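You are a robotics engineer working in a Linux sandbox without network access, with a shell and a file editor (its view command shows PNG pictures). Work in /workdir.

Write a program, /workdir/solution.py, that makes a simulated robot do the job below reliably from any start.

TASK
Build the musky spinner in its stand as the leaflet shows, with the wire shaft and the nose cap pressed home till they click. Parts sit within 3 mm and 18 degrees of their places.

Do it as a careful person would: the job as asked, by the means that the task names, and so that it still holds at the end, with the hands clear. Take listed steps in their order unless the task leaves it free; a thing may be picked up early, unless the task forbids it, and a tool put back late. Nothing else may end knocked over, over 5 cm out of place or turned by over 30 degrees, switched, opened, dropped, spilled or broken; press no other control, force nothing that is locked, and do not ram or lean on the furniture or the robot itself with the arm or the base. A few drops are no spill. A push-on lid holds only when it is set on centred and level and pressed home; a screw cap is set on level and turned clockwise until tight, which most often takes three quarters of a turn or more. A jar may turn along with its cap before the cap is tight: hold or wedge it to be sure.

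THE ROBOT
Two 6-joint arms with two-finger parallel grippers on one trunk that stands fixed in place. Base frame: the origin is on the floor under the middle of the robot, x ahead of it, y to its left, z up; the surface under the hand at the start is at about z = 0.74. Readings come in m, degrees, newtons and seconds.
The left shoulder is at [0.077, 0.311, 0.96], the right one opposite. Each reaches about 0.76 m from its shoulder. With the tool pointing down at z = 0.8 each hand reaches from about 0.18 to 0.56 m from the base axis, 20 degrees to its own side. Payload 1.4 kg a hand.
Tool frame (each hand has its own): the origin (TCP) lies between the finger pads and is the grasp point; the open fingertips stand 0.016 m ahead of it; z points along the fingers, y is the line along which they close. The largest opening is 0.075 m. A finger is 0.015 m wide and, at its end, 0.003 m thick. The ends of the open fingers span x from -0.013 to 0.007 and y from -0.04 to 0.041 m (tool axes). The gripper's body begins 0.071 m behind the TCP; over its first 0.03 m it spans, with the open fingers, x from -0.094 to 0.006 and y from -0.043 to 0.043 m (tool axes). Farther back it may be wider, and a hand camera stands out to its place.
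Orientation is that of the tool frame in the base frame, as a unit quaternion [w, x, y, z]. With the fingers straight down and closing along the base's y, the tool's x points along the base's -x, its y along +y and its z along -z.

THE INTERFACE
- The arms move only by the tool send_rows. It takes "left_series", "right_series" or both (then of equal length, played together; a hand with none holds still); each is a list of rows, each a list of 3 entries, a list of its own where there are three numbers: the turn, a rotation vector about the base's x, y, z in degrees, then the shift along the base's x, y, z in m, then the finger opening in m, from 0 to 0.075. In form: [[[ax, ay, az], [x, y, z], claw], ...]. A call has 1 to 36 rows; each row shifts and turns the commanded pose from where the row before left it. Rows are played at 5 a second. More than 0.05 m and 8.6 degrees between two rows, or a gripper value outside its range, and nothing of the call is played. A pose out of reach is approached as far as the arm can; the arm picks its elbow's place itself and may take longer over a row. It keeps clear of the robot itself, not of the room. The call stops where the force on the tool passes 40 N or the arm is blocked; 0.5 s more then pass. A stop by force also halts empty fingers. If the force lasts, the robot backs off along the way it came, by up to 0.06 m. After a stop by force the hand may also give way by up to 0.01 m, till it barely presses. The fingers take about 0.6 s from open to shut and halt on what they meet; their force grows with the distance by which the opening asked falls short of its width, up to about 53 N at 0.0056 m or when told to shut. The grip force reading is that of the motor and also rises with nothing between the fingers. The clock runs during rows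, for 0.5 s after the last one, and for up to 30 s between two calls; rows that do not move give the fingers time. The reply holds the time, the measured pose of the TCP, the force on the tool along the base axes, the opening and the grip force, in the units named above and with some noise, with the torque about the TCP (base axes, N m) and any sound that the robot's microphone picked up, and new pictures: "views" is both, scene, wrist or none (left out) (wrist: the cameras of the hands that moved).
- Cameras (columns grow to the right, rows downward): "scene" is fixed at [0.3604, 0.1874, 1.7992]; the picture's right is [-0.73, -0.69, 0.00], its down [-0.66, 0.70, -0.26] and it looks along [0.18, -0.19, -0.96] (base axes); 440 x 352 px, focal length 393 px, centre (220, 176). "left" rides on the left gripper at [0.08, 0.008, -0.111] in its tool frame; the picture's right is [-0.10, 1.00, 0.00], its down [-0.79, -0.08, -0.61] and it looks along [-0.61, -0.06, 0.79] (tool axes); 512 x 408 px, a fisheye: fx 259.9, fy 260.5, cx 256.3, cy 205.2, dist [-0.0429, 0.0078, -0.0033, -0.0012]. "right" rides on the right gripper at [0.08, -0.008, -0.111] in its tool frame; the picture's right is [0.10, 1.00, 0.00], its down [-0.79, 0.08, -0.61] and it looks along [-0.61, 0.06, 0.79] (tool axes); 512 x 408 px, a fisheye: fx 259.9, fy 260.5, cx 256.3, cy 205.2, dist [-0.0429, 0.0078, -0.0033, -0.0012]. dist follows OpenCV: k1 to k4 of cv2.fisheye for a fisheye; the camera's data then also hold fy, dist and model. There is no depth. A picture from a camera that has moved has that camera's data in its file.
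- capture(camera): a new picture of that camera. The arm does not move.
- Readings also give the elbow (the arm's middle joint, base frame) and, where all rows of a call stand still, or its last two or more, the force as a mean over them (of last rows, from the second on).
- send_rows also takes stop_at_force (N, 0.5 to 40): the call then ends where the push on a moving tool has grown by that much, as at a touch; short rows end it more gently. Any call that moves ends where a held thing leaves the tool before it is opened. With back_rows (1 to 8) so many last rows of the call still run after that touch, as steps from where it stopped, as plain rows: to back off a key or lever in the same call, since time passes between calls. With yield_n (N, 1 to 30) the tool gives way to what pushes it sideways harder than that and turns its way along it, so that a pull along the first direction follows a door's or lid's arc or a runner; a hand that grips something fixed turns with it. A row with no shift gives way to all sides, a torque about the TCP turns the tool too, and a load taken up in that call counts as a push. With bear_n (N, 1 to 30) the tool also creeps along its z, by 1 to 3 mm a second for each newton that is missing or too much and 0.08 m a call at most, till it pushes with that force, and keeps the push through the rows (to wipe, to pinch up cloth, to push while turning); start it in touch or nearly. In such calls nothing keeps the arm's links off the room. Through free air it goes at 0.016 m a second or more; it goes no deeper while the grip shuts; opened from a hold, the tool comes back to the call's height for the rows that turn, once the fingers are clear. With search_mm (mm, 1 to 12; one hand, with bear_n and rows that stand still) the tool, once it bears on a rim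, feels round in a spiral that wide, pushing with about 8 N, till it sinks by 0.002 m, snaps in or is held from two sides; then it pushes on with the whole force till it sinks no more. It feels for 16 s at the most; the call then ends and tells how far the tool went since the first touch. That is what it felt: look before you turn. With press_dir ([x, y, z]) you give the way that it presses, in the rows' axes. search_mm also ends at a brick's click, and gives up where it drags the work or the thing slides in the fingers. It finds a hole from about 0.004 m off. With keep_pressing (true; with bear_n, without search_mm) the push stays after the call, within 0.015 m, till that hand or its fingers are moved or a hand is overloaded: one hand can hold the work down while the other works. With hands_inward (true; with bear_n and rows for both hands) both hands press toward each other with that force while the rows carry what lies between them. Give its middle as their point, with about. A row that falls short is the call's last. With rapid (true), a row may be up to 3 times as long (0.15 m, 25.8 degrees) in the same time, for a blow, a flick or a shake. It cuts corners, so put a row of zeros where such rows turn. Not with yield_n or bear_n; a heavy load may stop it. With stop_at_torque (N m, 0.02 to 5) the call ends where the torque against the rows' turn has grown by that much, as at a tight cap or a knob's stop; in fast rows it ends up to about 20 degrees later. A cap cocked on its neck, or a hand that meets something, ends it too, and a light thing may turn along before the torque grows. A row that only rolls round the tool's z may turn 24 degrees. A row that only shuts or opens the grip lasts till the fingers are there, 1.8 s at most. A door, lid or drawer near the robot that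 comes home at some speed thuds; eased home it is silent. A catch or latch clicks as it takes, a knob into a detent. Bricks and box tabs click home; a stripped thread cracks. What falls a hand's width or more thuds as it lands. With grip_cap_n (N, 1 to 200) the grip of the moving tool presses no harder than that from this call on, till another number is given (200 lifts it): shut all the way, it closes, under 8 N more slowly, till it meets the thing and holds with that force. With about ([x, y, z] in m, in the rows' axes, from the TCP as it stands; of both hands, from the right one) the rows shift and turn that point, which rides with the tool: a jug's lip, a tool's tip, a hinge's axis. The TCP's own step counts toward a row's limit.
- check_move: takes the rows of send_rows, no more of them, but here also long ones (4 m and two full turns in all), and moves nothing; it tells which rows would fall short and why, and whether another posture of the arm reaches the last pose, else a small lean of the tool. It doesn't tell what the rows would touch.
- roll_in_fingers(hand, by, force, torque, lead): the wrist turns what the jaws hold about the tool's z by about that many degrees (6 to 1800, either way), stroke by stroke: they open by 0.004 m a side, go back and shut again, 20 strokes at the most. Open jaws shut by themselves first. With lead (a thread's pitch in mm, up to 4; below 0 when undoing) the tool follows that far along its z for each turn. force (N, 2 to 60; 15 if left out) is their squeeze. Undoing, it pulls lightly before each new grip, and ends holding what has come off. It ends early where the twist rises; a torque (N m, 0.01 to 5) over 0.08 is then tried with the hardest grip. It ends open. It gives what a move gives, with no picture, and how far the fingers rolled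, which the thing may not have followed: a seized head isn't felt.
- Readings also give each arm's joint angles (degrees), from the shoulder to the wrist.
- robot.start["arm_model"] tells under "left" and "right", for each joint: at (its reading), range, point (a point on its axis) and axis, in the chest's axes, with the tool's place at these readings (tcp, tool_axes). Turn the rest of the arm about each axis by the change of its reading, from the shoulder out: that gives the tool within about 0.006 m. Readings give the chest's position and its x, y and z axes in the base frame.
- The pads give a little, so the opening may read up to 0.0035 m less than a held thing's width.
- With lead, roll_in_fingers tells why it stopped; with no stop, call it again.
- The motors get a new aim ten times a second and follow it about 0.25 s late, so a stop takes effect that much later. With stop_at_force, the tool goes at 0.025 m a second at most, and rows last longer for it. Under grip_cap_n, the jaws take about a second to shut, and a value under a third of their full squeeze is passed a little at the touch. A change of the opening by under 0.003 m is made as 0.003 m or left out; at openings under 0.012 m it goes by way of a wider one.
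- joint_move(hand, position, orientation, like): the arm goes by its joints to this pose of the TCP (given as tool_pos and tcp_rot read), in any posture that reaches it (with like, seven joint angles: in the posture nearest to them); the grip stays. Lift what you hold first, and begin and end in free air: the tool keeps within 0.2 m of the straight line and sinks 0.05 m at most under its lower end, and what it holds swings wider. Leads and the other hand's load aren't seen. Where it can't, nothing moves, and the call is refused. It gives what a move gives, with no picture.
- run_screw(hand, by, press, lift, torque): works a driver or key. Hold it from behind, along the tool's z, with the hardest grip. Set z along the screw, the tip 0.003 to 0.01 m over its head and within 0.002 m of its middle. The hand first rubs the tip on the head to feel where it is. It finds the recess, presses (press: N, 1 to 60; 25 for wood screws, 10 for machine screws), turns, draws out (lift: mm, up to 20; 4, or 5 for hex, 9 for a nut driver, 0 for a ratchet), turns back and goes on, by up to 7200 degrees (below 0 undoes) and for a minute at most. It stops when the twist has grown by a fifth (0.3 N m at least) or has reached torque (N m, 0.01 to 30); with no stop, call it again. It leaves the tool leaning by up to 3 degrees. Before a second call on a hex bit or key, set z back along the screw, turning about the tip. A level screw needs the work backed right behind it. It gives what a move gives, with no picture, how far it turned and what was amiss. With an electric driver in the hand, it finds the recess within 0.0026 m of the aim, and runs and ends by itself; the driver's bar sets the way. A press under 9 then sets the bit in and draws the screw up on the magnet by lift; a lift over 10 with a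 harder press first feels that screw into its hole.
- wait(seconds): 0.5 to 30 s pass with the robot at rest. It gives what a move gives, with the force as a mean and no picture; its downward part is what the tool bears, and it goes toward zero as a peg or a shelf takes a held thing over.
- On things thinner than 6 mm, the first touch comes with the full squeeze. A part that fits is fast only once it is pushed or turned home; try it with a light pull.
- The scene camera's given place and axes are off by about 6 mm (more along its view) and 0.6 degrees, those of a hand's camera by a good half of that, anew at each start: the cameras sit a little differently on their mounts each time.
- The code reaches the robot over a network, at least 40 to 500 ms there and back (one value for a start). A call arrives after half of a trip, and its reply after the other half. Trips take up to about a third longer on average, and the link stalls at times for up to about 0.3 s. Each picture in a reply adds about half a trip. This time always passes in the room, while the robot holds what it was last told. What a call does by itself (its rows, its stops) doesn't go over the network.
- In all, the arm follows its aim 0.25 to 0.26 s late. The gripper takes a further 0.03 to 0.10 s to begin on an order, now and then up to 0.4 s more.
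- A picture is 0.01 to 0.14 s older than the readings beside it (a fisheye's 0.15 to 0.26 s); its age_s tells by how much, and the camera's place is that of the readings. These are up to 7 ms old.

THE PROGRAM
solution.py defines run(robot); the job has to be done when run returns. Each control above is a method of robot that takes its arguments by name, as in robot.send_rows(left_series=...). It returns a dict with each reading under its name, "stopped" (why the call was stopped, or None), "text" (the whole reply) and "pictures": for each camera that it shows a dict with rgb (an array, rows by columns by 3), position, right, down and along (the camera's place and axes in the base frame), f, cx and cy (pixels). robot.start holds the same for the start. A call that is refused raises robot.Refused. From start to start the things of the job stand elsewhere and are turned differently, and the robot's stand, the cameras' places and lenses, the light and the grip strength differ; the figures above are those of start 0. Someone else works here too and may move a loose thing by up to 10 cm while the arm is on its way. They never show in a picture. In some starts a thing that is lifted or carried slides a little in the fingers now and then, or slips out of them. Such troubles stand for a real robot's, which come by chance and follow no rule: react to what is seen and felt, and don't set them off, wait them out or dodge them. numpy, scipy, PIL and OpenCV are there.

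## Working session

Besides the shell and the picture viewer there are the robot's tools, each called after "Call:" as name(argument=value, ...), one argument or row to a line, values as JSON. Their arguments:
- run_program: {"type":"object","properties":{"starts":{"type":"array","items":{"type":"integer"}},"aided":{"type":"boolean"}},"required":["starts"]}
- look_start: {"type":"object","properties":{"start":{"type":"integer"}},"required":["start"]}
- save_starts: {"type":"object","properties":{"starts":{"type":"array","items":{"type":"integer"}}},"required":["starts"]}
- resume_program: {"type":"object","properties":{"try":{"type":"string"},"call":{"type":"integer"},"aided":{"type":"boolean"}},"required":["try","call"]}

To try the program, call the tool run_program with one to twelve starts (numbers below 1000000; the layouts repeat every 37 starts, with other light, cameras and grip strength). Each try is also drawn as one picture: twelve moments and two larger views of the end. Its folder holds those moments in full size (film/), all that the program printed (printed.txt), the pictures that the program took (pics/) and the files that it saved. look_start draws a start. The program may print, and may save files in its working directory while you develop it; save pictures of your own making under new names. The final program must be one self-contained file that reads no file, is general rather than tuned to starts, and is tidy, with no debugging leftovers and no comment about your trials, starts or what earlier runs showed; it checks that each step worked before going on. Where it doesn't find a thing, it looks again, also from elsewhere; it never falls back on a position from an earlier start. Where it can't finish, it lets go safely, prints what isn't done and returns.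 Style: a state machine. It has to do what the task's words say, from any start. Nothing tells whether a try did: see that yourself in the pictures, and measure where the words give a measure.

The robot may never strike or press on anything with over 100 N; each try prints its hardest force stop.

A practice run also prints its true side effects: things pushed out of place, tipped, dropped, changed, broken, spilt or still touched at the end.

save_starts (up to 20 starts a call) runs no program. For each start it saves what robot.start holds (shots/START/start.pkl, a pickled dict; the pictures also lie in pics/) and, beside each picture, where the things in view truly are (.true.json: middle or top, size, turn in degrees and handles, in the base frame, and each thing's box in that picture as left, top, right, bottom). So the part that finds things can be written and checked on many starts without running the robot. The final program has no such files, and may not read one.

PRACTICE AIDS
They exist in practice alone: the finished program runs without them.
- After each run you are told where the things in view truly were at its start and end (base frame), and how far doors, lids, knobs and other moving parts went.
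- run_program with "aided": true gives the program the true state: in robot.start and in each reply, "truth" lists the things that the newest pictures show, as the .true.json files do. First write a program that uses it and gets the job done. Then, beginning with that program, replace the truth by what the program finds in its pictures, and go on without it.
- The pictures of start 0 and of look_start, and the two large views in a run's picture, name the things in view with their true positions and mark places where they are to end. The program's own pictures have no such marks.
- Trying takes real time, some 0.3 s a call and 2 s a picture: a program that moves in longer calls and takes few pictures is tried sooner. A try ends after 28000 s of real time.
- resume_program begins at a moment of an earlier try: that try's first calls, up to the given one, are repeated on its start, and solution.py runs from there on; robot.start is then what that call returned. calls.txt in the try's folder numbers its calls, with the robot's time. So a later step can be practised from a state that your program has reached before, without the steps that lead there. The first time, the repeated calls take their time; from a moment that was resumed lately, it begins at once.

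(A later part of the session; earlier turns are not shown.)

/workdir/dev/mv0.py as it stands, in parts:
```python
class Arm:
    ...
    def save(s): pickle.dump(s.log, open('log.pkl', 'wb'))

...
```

Call:
run_program(
  starts=[7],
)

```text
start 7: the program ran to its end; ended at 126 s after 67 calls; force stops 0; side effects: none; picture: runs/010_start7/film.png
truly, at the start (base frame, m): wire stand middle [0.458, 0.115, 0.78], turned -35.0 degrees; silicone skirt middle [0.597, 0.305, 0.773], turned -64.0 degrees; bullet weight middle [0.452, 0.221, 0.774], turned -91.0 degrees; glass bead middle [0.439, -0.039, 0.769], turned -91.0 degrees; brass body middle [0.473, 0.29, 0.776], turned -91.0 degrees; glass bead middle [0.438, -0.109, 0.769], turned -91.0 degrees; large twin spoon middle [0.54, -0.158, 0.775], turned 14.0 degrees; glass bead middle [0.509, -0.04, 0.769], turned -91.0 degrees; glass bead middle [0.508, -0.11, 0.769], turned -91.0 degrees; small twin spoon middle [0.615, 0.102, 0.76], turned 90.0 degrees; wire shaft middle [0.632, 0.213, 0.865], turned -91.0 degrees; nose cap middle [0.533, 0.23, 0.776], turned -91.0 degrees; teal t-shirt middle [0.526, 0.514, 0.779], its own corners (two of the hem, then the upper outer ends) [[0.521, 0.434, 0.746], [0.503, 0.509, 0.745], [0.624, 0.531, 0.745], [0.453, 0.453, 0.747]], the middle of its top edge [0.579, 0.606, 0.746], 17% lying open; shallow basket middle [0.536, 0.505, 0.78], turned 0.0 degrees; folded teal t-shirt middle [0.532, -0.352, 0.792], turned -90.0 degrees; folded teal t-shirt middle [0.537, -0.357, 0.771], turned -89.0 degrees
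truly, at the end (base frame, m): wire stand middle [0.425, 0.064, 0.78], turned -45.0 degrees; silicone skirt middle [0.597, 0.304, 0.773], turned -64.0 degrees; bullet weight middle [0.452, 0.22, 0.774], turned -91.0 degrees; glass bead middle [0.439, -0.04, 0.769], turned -91.0 degrees; brass body middle [0.473, 0.29, 0.776], turned -91.0 degrees; glass bead middle [0.438, -0.11, 0.769], turned -91.0 degrees; large twin spoon middle [0.531, -0.114, 0.763], turned 17.0 degrees; glass bead middle [0.509, -0.041, 0.769], turned -91.0 degrees; glass bead middle [0.507, -0.111, 0.769], turned -92.0 degrees; small twin spoon middle [0.614, 0.101, 0.76], turned 90.0 degrees; wire shaft middle [0.632, 0.213, 0.865], turned -91.0 degrees; nose cap middle [0.532, 0.229, 0.776], turned -91.0 degrees; spinner kit board middle [0.54, 0.089, 0.77], turned -91.0 degrees; folded teal t-shirt middle [0.532, -0.352, 0.792], turned -90.0 degrees; folded teal t-shirt middle [0.537, -0.357, 0.771], turned -89.0 degrees; folded teal t-shirt middle [0.539, -0.353, 0.75], turned -91.0 degrees
unreachable stand [0.51381712 0.18213082 0.84559102]
unreachable small [0.66739767 0.12958461 0.82771588]
0.0231 58.8
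 left t 103.8 err mm [ -8.2   6.3 -20.8] deg [1.5 2.5 0.5] F [1.8, 0.0, -8.2] stop None
[0.7, 0.1, 0.9] [2.0, -1.7, -8.3]
grab left t 107.8 err mm [ -8.3  32.7 -16. ] deg [6.  2.4 3. ] F [-0.3, 4.7, -5.5] stop None
 left t 110.5 err mm [-10.7  26.1   7.8] deg [4.5 2.8 1.6] F [-4.9, 9.7, 11.9] stop None
time: 110.5
left_tool_pos: [0.4293, 0.0661, 0.8108]
left_tcp_rot: [0.263, 0.203, 0.943, -0.029]
left_wrist_force: [-4.9, 9.7, 11.9]
left_torque: [-0.67, 0.36, -0.2]
left_opening: 0.0222
left_finger_force: 59.7
left_joint angles: [34.6, 30.0, 0.0, 109.8, 10.6, 98.2, 8.2]
left_elbow: [0.185, 0.2141, 1.1889]
right_tool_pos: [0.3494, -0.1487, 0.9686]
right_tcp_rot: [0.169, -0.215, 0.961, 0.038]
right_wrist_force: [-0.1, -0.4, 0.1]
right_torque: [0.02, -0.02, -0.02]
right_opening: 0.075
right_finger_force: 0.1
right_joint angles: [27.8, 3.2, 0.0, 103.8, 53.2, 90.9, 2.4]
right_elbow: [0.0911, -0.2841, 1.2239]
left joints allow a turn about the tool's z of: [130.0, -110.0]
chest position: [-0.0003, 0.0002, 0.96]
chest axes: [[1.0, 0.0, 0.0003], [0.0, 1.0, -0.0002], [-0.0003, 0.0002, 1.0]]
 left t 117.3 err mm [-12.8  -0.4  -3.4] deg [0.3 1.1 0.2] F [-0.5, 0.9, 0.0] stop None
small left t 118.8 err mm [-8.5 -2.3  6.8] deg [-0.5 -1.1  0.3] F [-9.7, 3.0, -0.2] stop None
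 left t 120.0 err mm [-14.1   0.5 -12.2] deg [0.6 1.4 0.3] F [2.8, -1.3, -0.6] stop None
 left t 121.5 err mm [-8.8 -1.  -1.5] deg [ 0.  -0.5  0.7] F [0.7, -0.1, -0.2] stop None
small left t 123.1 err mm [-12.   -0.3   2.8] deg [0.4 0.1 0.2] F [-1.9, -0.9, 0.4] stop None
 left t 125.9 err mm [-8.  -2.3  0.5] deg [-0.1 -0.5  0.1] F [4.1, 0.1, 1.8] stop None
```

```bash
cd /workdir; ls dev runs; cat dev/base0.py dev/mv0.py dev/vis0.py
```

```text
dev:
an2.py
an2b.py
an3.py
an3b.py
an4.py
an6.py
base0.py
cal1.pkl
cal1.py
cal2.pkl
cal2.py
kin0.py
kitgeo.py
mont.py
mv0.py
plot.py
reach.py
vis0.py
x1.py
x2.py
x3.py
x4.py
x5.py
x6.py
x7.py

runs:
003_start0
004_start0
005_start1
006_start1
007_start1
008_start0
008_start5
008_start7
009_start0
009_start7
010_start7
import math, pickle, time
import numpy as np
import cv2
from scipy.spatial.transform import Rotation as Rot

def rv(v): return Rot.from_rotvec(np.asarray(v, float)).as_matrix()
def logr(R): return Rot.from_matrix(R).as_rotvec()
def quat2R(q): return Rot.from_quat([q[1], q[2], q[3], q[0]]).as_matrix()
def R2quat(R):
    q = Rot.from_matrix(R).as_quat(); return [q[3], q[0], q[1], q[2]]
def tool_R(yaw, pitch, roll=0.0):
    """yaw: heading (deg); pitch: lean from straight down toward the heading; roll about tool z"""
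    R0 = np.diag([-1.0, 1.0, -1.0])
    return rv([0, 0, math.radians(yaw)]) @ rv([0, -math.radians(pitch), 0]) @ R0 @ rv([0, 0, math.radians(roll)])

Q0 = np.radians([0, 0, 90, 0, 90, 0])
LO = np.radians([-148, -88, 2, -88, 2, -118]); HI = np.radians([173, 118, 175, 88, 178, 118])
def chain(hand):
    s = 1.0 if hand == 'left' else -1.0
    y = 0.3 * s
    P = np.array([[.06, y, .96], [.08, y, .96], [.08, y, 1.224], [.325, y, 1.284], [.399, y, 1.3235], [.4343, y, 1.284]])
    A = np.array([[0, 0, -s], [0, 1, 0], [0, 1, 0], [0, 1, 0], [0, 0, s], [-s, 0, 0]], float)
    return P, A, np.array([.5654, y, 1.24]), np.array([[0, 0, 1], [0, 1, 0], [-1, 0, 0]], float)
def rod(a, t):
    K = np.array([[0, -a[2], a[1]], [a[2], 0, -a[0]], [-a[1], a[0], 0]])
    return np.eye(3) + math.sin(t) * K + (1 - math.cos(t)) * K @ K
def fk(hand, q, full=False):
    P, A, tp, tR = chain(hand)
    R = np.eye(3); t = np.zeros(3); ps = []; ax = []
    for j in range(6):
        ps.append(R @ P[j] + t); ax.append(R @ A[j])
        Rj = rod(A[j], q[j] - Q0[j])
        t = t + R @ (P[j] - Rj @ P[j]); R = R @ Rj
    p = R @ tp + t
    if full: return p, R @ tR, np.array(ps), np.array(ax)
    return p, R @ tR
def ik(hand, p, R, q=None, it=60):
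    if q is None:
        s = 1.0 if hand == 'left' else -1.0
        q = np.radians([0, 30, 90, 40, 90, 0]); q[0] = -s * math.atan2(p[1] - .3 * s, p[0] - .06)
    q = q.copy()
    for _ in range(it):
        pp, RR, ps, ax = fk(hand, q, True)
        e = np.r_[p - pp, 0.2 * logr(R @ RR.T)]
        if np.linalg.norm(e) < 1e-5: break
        J = np.vstack([np.cross(ax, pp - ps).T, 0.2 * ax.T])
        d = np.linalg.solve(J.T @ J + 1e-5 * np.eye(6), J.T @ e)
        d *= min(1, 0.4 / (np.abs(d).max() + 1e-9))
        q = np.clip(q + d, LO, HI)
    return q, np.linalg.norm(e)
def q6(r, hand):
    a = r[hand + '_joint angles']; return np.radians([a[0], a[1], a[3], a[4], a[5], a[6]])

class Arm:
    def __init__(s, robot):
        s.robot = robot; s.r = robot.start; s.log = []
        s.cmd = {h: [np.array(s.r[h + '_tool_pos']), quat2R(s.r[h + '_tcp_rot'])] for h in ('left', 'right')}
        s.claw = {'left': 0.075, 'right': 0.075}
    def pose(s, h): return np.array(s.r[h + '_tool_pos']), quat2R(s.r[h + '_tcp_rot'])
    def keep(s, tag, r, **k):
        s.r = r; s.log.append(dict(tag=tag, r=r, **k))
    def move(s, h, p, R=None, claw=None, v=0.03, w=6.0, hold=0, tag='', rel='cmd', **k):
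        p0, R0 = s.pose(h) if rel == 'meas' else s.cmd[h]
        if R is None: R = R0
        if claw is not None: s.claw[h] = claw
        d = np.asarray(p, float) - p0; a = np.degrees(logr(R @ R0.T))
        n = max(1, int(math.ceil(max(np.linalg.norm(d) / v, np.linalg.norm(a) / w))))
        D = np.round(np.outer(np.arange(n + 1) / n, d), 4); p = p0 + D[-1]
        rows = [[list(map(float, a / n)), list(map(float, D[i + 1] - D[i])), s.claw[h]] for i in range(n)] + [[[0, 0, 0], [0, 0, 0], s.claw[h]]] * hold
        while rows:
            kk = dict(k)
            if len(rows) > 36: kk.pop('views', None)
            r = s.robot.send_rows(**{h + '_series': rows[:36]}, **kk); rows = rows[36:]
        s.cmd[h] = [np.asarray(p, float), R]
        s.keep(tag, r, hand=h, cmd=(np.asarray(p, float), R))
        pm, Rm = s.pose(h)
        if r['stopped'] or np.linalg.norm(pm - p) > 0.008: print(tag, h, 't', r['time'], 'err mm', np.round((pm - p) * 1000, 1), 'deg', np.round(np.degrees(logr(Rm @ R.T)), 1), 'F', r[h + '_wrist_force'], 'stop', r['stopped'])
        return r
    def save(s): pickle.dump(s.log, open('log.pkl', 'wb'))

def guarded(f):
    def run(robot):
        A = Arm(robot)
        try: f(robot, A)
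        finally: A.save()
    return run
import sys; sys.path.insert(0,'/workdir/dev')
from base0 import *
from scipy.optimize import least_squares
from scipy.ndimage import map_coordinates
np.set_printoptions(precision=2,suppress=True,linewidth=170)
def qfine(r,h):
    q=q6(r,h);q0=q.copy();p=np.array(r[h+'_tool_pos']);R=quat2R(r[h+'_tcp_rot'])
    for _ in range(2):
        pp,RR,ps,ax=fk(h,q,True)
        J=np.vstack([np.cross(ax,pp-ps).T/1e-4,ax.T/7e-4,np.eye(6)/5e-4])
        e=np.r_[(p-pp)/1e-4,logr(R@RR.T)/7e-4,(q0-q)/5e-4]
        q=q+np.linalg.lstsq(J,e,rcond=None)[0]
    return q
class Cam:
    def __init__(s,pic):
        s.rgb=pic['rgb'];s.p=np.array(pic['position'],float)
        U,_,V=np.linalg.svd(np.array([pic['right'],pic['down'],pic['along']],float).T);s.R=U@V
        s.f=np.array([pic['f'],pic.get('fy',pic['f'])]);s.c=np.array([pic['cx'],pic['cy']]);s.k=pic.get('dist')
    def proj(s,X,p=None,R=None):
        Y=(np.asarray(X)-(s.p if p is None else p))@(s.R if R is None else R)
        if s.k is None: return Y[...,:2]/Y[...,2:]*s.f+s.c
        r=np.hypot(Y[...,0],Y[...,1])+1e-12;t=np.arctan2(r,Y[...,2]);t2=np.minimum(t,1.3)**2;k=s.k
        d=t*(1+t2*(k[0]+t2*(k[1]+t2*(k[2]+t2*k[3]))))
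        return Y[...,:2]*(d/r)[...,None]*s.f+s.c
    def ray(s,uv):
        x=(np.asarray(uv,float)-s.c)/s.f
        if s.k is None: Y=np.concatenate([x,np.ones_like(x[...,:1])],-1);Y/=np.linalg.norm(Y,axis=-1,keepdims=True)
        else:
            d=np.hypot(x[...,0],x[...,1])+1e-12;t=d.copy();k=s.k
            for _ in range(6):
                t2=np.minimum(t,1.3)**2;t=d/(1+t2*(k[0]+t2*(k[1]+t2*(k[2]+t2*k[3]))))
            Y=np.concatenate([x*(np.sin(t)/d)[...,None],np.cos(t)[...,None]],-1)
        return Y@s.R.T
def samp(img,uv):
    uv=np.asarray(uv,np.float32);sh=uv.shape[:-1];u=uv.reshape(-1,2)
    if img.ndim==2: return map_coordinates(img,[u[:,1],u[:,0]],order=1,mode='nearest').reshape(sh)
    return np.stack([map_coordinates(img[...,c],[u[:,1],u[:,0]],order=1,mode='nearest') for c in range(3)],-1).reshape(sh+(3,))
def blobs(rgb):
    f=cv2.GaussianBlur(rgb.astype(np.float32),(0,0),0.8)+6;r,g,b=f[...,0],f[...,1],f[...,2];out=[]
    for n,m in (('red',(r>2.0*g)&(r>1.8*b)&(g<1.45*b)&(r>45)),('green',(g>1.3*r)&(g>1.5*b)&(g>40)),('purple',(b>1.5*g)&(r>1.15*g)&(b>45))):
        k,lab,st,c=cv2.connectedComponentsWithStats(m.astype(np.uint8))
        out+=[(n,c[i],st[i,4]) for i in range(1,k) if st[i,4]>=8]
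    return out
```

```bash
cd /workdir; cat dev/x7.py; cat dev/mont.py; cat dev/kitgeo.py; cat dev/plot.py; cat tab.py
```

```text
def look(A, h, target, heading, pitch, dist, dep, tag, roll=0):
    R = tool_R(heading, pitch, roll); a = math.radians(heading); d = math.radians(dep)
    c = np.array(target) - dist * np.array([math.cos(a) * math.cos(d), math.sin(a) * math.cos(d), -math.sin(d)])
    p = c - R @ [0.08, 0.008 if h == 'left' else -0.008, -0.111]
    q, e = ik(h, p, R)
    if e > 1e-3: print('unreachable', tag, p); return
    p0 = A.cmd[h][0]; z = max(p0[2], p[2], 0.87)
    A.move(h, [p0[0], p0[1], z]); A.move(h, [p[0], p[1], z], R)
    A.move(h, p, R, hold=2, views='wrist', tag=tag)

@guarded
def run(robot, A):
    A.move('right', [0.38, 0.05, 1.03], tool_R(45, 40), claw=0.014, hold=4, views='wrist', tag='side_r')
    for hd, pt, back in ((-45, 50, .07), (-45, 50, .13), (-75, 50, .09), (-20, 40, .10)):
        a = math.radians(hd)
        A.move('left', [0.38 - back * math.cos(a), 0.05 - back * math.sin(a), 1.03], tool_R(hd, pt), hold=2, views='wrist', tag='side')
    A.move('right', [0.38, 0.05, 1.03], tool_R(45, 85), claw=0.0, hold=4)
    A.move('left', [0.30, 0.13, 1.02], tool_R(-45, 50), hold=2, views='wrist', tag='side')
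    A.move('left', [0.3, 0.35, 1.0], tool_R(0, 20))
    A.move('right', [0.38, -0.05, 1.0], tool_R(30, 30), claw=0.075)
    L = [0.54, -0.158, 0.78]
    for hd, pt, dist, dep in ((15, 45, .09, 42), (50, 45, .09, 42), (-20, 45, .09, 42), (15, 30, .11, 70), (15, 45, .19, 15), (70, 35, .12, 40)):
        look(A, 'right', L, hd, pt, dist, dep, 'large')
    look(A, 'right', [0.439, -0.039, 0.769], 35, 40, .08, 45, 'bead')
    look(A, 'right', [0.458, 0.115, 0.8], 45, 50, .19, 12, 'stand')
    look(A, 'right', [0.458, 0.115, 0.8], 45, 35, .10, 65, 'stand')
    S = [0.615, 0.102, 0.76]
    look(A, 'right', S, 20, 50, .11, 45, 'small')
    A.move('right', [0.35, -0.15, 0.97], tool_R(25, 20))
    look(A, 'left', [0.452, 0.221, 0.774], -10, 48, .10, 35, 'bullet')
    look(A, 'left', [0.473, 0.29, 0.776], -15, 48, .10, 35, 'body')
    look(A, 'left', [0.597, 0.305, 0.776], 10, 52, .11, 30, 'skirt')
    look(A, 'left', [0.533, 0.23, 0.776], 20, 50, .17, 18, 'nose')
    A.move('left', [0.45, 0.2, 0.9], tool_R(-20, 30))
    look(A, 'left', [0.458, 0.115, 0.8], -30, 45, .12, 35, 'stand')
    A.move('left', [0.458, 0.115, 0.87], tool_R(-25, 35), claw=0.06)
    A.move('left', [0.458, 0.115, 0.805], tool_R(-25, 35), v=.01, views='wrist', tag='grab')
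    r = A.move('left', [0.458, 0.115, 0.805], claw=0.0, hold=5, views='wrist', tag='grab'); print(r['left_opening'], r['left_finger_force'])
    f0 = robot.wait(seconds=1)['left_wrist_force']
    A.move('left', [0.458, 0.115, 0.83], v=.005); print(f0, robot.wait(seconds=1)['left_wrist_force'])
    A.move('left', [0.44, 0.04, 0.83], v=.01, views='wrist', tag='grab')
    r = A.move('left', [0.44, 0.04, 0.803], v=.003); print(r['text'])
    A.move('left', [0.44, 0.04, 0.803], claw=0.06, hold=4)
    A.move('left', [0.42, 0.06, 0.88], claw=0.075, views='wrist', tag='grab')
    look(A, 'left', S, -30, 40, .13, 55, 'small')
    look(A, 'left', S, -50, 45, .15, 35, 'small')
    A.move('left', [0.4, 0.2, 0.95], tool_R(-20, 30))
import sys
from PIL import Image
# usage: mont.py out cols scale [crop l,t,r,b] [rot] files...
out=sys.argv[1];cols=int(sys.argv[2]);sc=float(sys.argv[3]);a=sys.argv[4:]
crop=None;rot=False
if ',' in a[0]: crop=tuple(map(int,a[0].split(',')));a=a[1:]
if a[0]=='rot': rot=True;a=a[1:]
ims=[Image.open(f).convert('RGB') for f in a]
if crop: ims=[i.crop(crop) for i in ims]
if rot: ims=[i.rotate(180) for i in ims]
ims=[i.resize((int(i.width*sc),int(i.height*sc)),Image.BICUBIC) for i in ims]
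w=max(i.width for i in ims);h=max(i.height for i in ims)
W=Image.new('RGB',(w*cols,h*((len(ims)+cols-1)//cols)))
for k,i in enumerate(ims): W.paste(i,((k%cols)*w,(k//cols)*h))
W.save(out)
import json,numpy as np
np.set_printoptions(precision=4,suppress=True)
def things(i):
    d=[]
    for c in ('scene','right','left'):
        for t in json.load(open(f'/workdir/shots/{i}/pics/000_{c}.true.json'))['things']:
            if not any(u['name']==t['name'] and u['centre']==t['centre'] for u in d): d.append(t)
    return d
if __name__=='__main__':
  allp=[]
  for i in range(37):
    d=things(i);g=lambda n:[t for t in d if t['name']==n]
    if not g('spinner kit board') or len(g('glass bead'))<4 or not g('nose cap') or not g('brass body') or not g('bullet weight'): continue
    B=g('spinner kit board')[0];c=np.array(B['centre'][:2])
    beads=sorted([np.array(t['centre'][:2]) for t in g('glass bead')],key=lambda p:(p[0]-c[0]>-0.06,p[1]))
    P=np.array(beads+[np.array(g(n)[0]['centre'][:2]) for n in ('bullet weight','brass body','nose cap','wire shaft')])-c
    allp.append((np.radians(B['yaw']+90),P))
  R=lambda a:np.array([[np.cos(a),-np.sin(a)],[np.sin(a),np.cos(a)]])
  M=np.mean([P@R(a) for a,P in allp],0)
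  for it in range(3):
    Q=[]
    for a,P in allp:
        Pc=P-P.mean(0);Mc=M-M.mean(0);a2=np.arctan2((Mc[:,0]*Pc[:,1]-Mc[:,1]*Pc[:,0]).sum(),(Mc*Pc).sum());Q.append(P@R(a2))
    M=np.mean(Q,0)
  print(len(allp));print(np.c_[M,np.std(Q,0)])
import numpy as np, cv2
def panel(series,w=420,h=300,title='',lines=True,xr=None,yr=None):
    im=np.full((h,w,3),255,np.uint8)
    X=np.concatenate([np.asarray(s[0],float) for s in series]);Y=np.concatenate([np.asarray(s[1],float) for s in series])
    x0,x1=xr or (X.min(),X.max());y0,y1=yr or (Y.min(),Y.max())
    if x1-x0<1e-9:x1+=1
    if y1-y0<1e-9:y1+=1
    f=lambda x,y:(int(45+(x-x0)/(x1-x0)*(w-55)),int(h-20-(y-y0)/(y1-y0)*(h-40)))
    for t in np.linspace(0,1,5):
        cv2.line(im,f(x0,y0+t*(y1-y0)),f(x1,y0+t*(y1-y0)),(225,225,225));cv2.line(im,f(x0+t*(x1-x0),y0),f(x0+t*(x1-x0),y1),(225,225,225))
        cv2.putText(im,'%.3g'%(y0+t*(y1-y0)),(0,f(x0,y0+t*(y1-y0))[1]+4),0,0.38,(0,0,0));cv2.putText(im,'%.3g'%(x0+t*(x1-x0)),(f(x0+t*(x1-x0),y0)[0]-14,h-5),0,0.38,(0,0,0))
    cols=[(200,0,0),(0,0,220),(0,150,0),(0,140,200),(160,0,160),(90,90,90)]
    for k,(x,y) in enumerate(series):
        P=[f(a,b) for a,b in zip(x,y)]
        for i,p in enumerate(P):
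            cv2.circle(im,p,2,cols[k%6],-1)
            if lines and i: cv2.line(im,P[i-1],p,cols[k%6])
    cv2.putText(im,title,(50,13),0,0.45,(0,0,0));return im
def grid(ps,cols,out):
    while len(ps)%cols: ps.append(np.full_like(ps[0],255))
    cv2.imwrite(out,np.vstack([np.hstack(ps[i:i+cols]) for i in range(0,len(ps),cols)]))
import json,numpy as np,pickle
for i in range(40):
    d={}
    for c in ('scene','right','left'):
        th=json.load(open(f'shots/{i}/pics/000_{c}.true.json'))['things']
        for t in th:
            d.setdefault(t['name'],{})[tuple(t['centre'])]=t
    g=lambda n: list(d[n].values())[0] if n in d else None
    s=f'{i:2d} '
    for n,a in (('spinner kit board','B'),('wire stand','St'),('silicone skirt','Sk'),('large twin spoon','L'),('small twin spoon','S'),('wire shaft','W')):
        t=g(n)
        if t is None: s+=f'{a}:--- '; continue
        s+=f"{a}:{t['centre'][0]:.3f},{t['centre'][1]:+.3f},{t['centre'][2]:.3f} y{t['yaw']:+4.0f} t{t['tilt']:3d}| "
    print(s)
print()
for i in range(40):
    s=pickle.load(open(f'shots/{i}/start.pkl','rb'))
    p=s['pictures']['scene']
    print(i,p['position'],p['along'],p['f'],p['rgb'].shape,s['left_tool_pos'],s['right_tool_pos'],s['chest position'],s['pictures']['right']['f'])
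```

```bash
cd /workdir; python -c "
import pickle
L=pickle.load(open('runs/010_start7/log.pkl','rb'))
import os
from PIL import Image
os.makedirs('/tmp/v',exist_ok=True)
k=0
for i,e in enumerate(L):
    for c,p in (e['r'].get('pictures') or {}).items():
        print(k,i,e['tag'],c,e['r'][c+'_tool_pos'])
        Image.fromarray(p['rgb']).save(f'/tmp/v/{k:02d}.png');k+=1
"; python dev/mont.py /tmp/m.png 3 1 rot /tmp/v/0[0-5].png; cat runs/010_start7/printed.txt | head -50
```

```text
0 0 side_r right [0.3808, 0.0478, 1.0309]
1 1 side left [0.3294, 0.0997, 1.0311]
2 2 side left [0.2899, 0.1388, 1.0327]
3 3 side left [0.3567, 0.1367, 1.0284]
4 4 side left [0.2864, 0.0859, 1.029]
5 6 side left [0.2999, 0.1302, 1.0199]
6 11 large right [0.6038, -0.1328, 0.8236]
7 14 large right [0.5786, -0.101, 0.8219]
8 17 large right [0.6083, -0.1729, 0.8227]
9 20 large right [0.6225, -0.1265, 0.8328]
10 23 large right [0.4919, -0.1636, 0.8111]
11 26 large right [0.5459, -0.1207, 0.8153]
12 29 bead right [0.4992, 0.0117, 0.7955]
13 32 stand right [0.4175, 0.0861, 0.8332]
14 36 bullet left [0.5065, 0.204, 0.8217]
15 39 body left [0.5239, 0.2688, 0.8227]
16 42 skirt left [0.6416, 0.3054, 0.8304]
17 45 nose left [0.5109, 0.2134, 0.8204]
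18 49 stand left [0.4864, 0.091, 0.8509]
19 51 grab left [0.4584, 0.1135, 0.8078]
20 52 grab left [0.461, 0.1184, 0.8075]
21 54 grab left [0.4317, 0.0727, 0.814]
22 57 grab left [0.4188, 0.0597, 0.8774]
23 60 small left [0.6528, 0.0637, 0.8397]
24 63 small left [0.6047, 0.0872, 0.8269]
unreachable stand [0.51381712 0.18213082 0.84559102]
unreachable small [0.66739767 0.12958461 0.82771588]
0.0231 58.8
 left t 103.8 err mm [ -8.2   6.3 -20.8] deg [1.5 2.5 0.5] F [1.8, 0.0, -8.2] stop None
[0.7, 0.1, 0.9] [2.0, -1.7, -8.3]
grab left t 107.8 err mm [ -8.3  32.7 -16. ] deg [6.  2.4 3. ] F [-0.3, 4.7, -5.5] stop None
 left t 110.5 err mm [-10.7  26.1   7.8] deg [4.5 2.8 1.6] F [-4.9, 9.7, 11.9] stop None
time: 110.5
left_tool_pos: [0.4293, 0.0661, 0.8108]
left_tcp_rot: [0.263, 0.203, 0.943, -0.029]
left_wrist_force: [-4.9, 9.7, 11.9]
left_torque: [-0.67, 0.36, -0.2]
left_opening: 0.0222
left_finger_force: 59.7
left_joint angles: [34.6, 30.0, 0.0, 109.8, 10.6, 98.2, 8.2]
left_elbow: [0.185, 0.2141, 1.1889]
right_tool_pos: [0.3494, -0.1487, 0.9686]
right_tcp_rot: [0.169, -0.215, 0.961, 0.038]
right_wrist_force: [-0.1, -0.4, 0.1]
right_torque: [0.02, -0.02, -0.02]
right_opening: 0.075
right_finger_force: 0.1
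right_joint angles: [27.8, 3.2, 0.0, 103.8, 53.2, 90.9, 2.4]
right_elbow: [0.0911, -0.2841, 1.2239]
left joints allow a turn about the tool's z of: [130.0, -110.0]
chest position: [-0.0003, 0.0002, 0.96]
chest axes: [[1.0, 0.0, 0.0003], [0.0, 1.0, -0.0002], [-0.0003, 0.0002, 1.0]]
 left t 117.3 err mm [-12.8  -0.4  -3.4] deg [0.3 1.1 0.2] F [-0.5, 0.9, 0.0] stop None
small left t 118.8 err mm [-8.5 -2.3  6.8] deg [-0.5 -1.1  0.3] F [-9.7, 3.0, -0.2] stop None
 left t 120.0 err mm [-14.1   0.5 -12.2] deg [0.6 1.4 0.3] F [2.8, -1.3, -0.6] stop None
 left t 121.5 err mm [-8.8 -1.  -1.5] deg [ 0.  -0.5  0.7] F [0.7, -0.1, -0.2] stop None
small left t 123.1 err mm [-12.   -0.3   2.8] deg [0.4 0.1 0.2] F [-1.9, -0.9, 0.4] stop None
 left t 125.9 err mm [-8.  -2.3  0.5] deg [-0.1 -0.5  0.1] F [4.1, 0.1, 1.8] stop None
```

View /tmp/m.png

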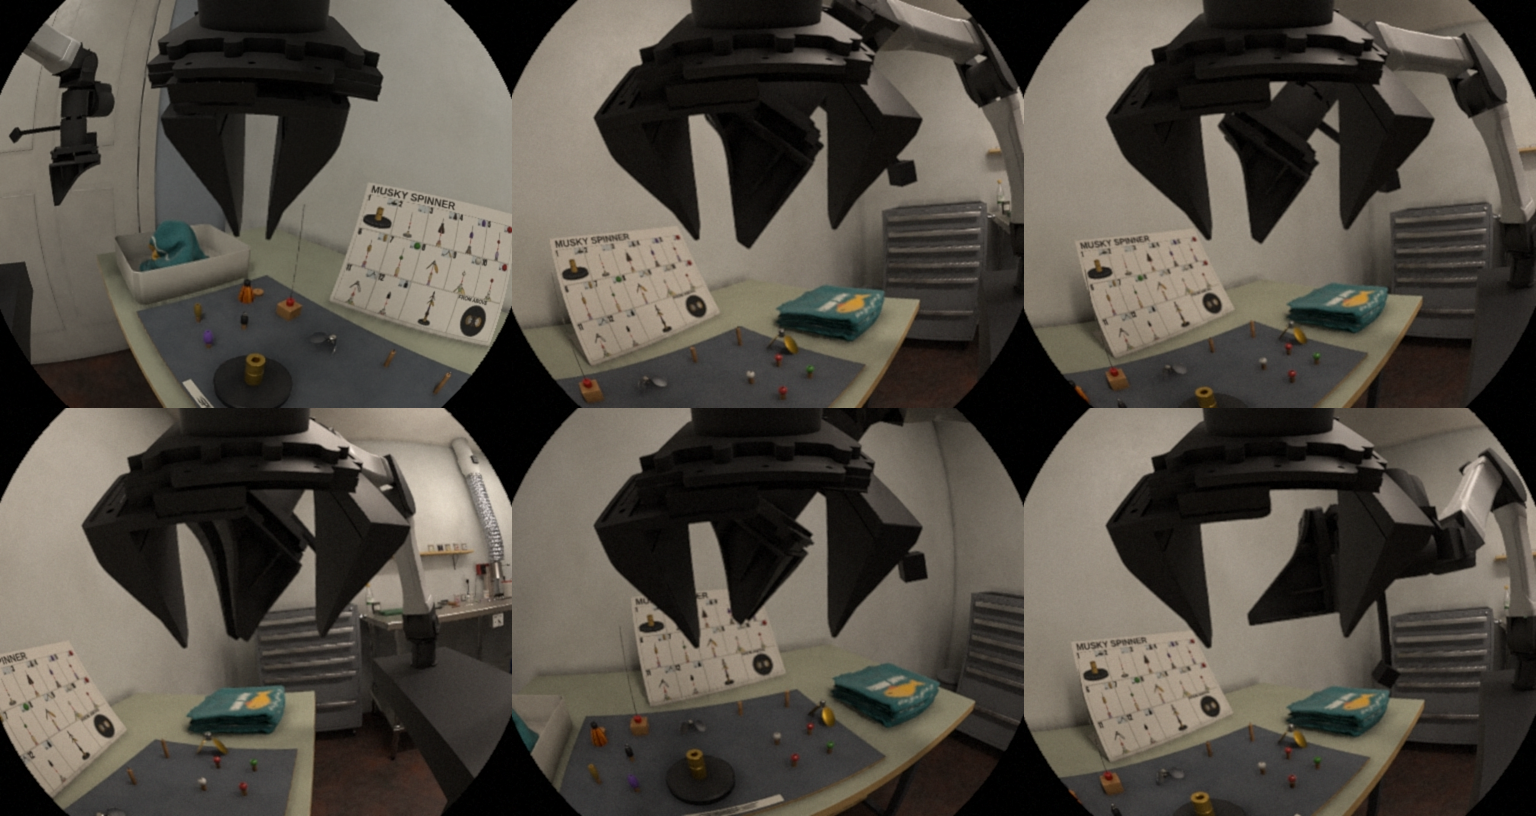

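```bash
cd /workdir; python dev/mont.py /tmp/m.png 3 1 rot /tmp/v/0[6-9].png /tmp/v/1[0-4].png;  python dev/mont.py /tmp/m2.png 3 1 rot /tmp/v/1[5-9].png /tmp/v/2[0-3].png
```

```text
(no output)
```

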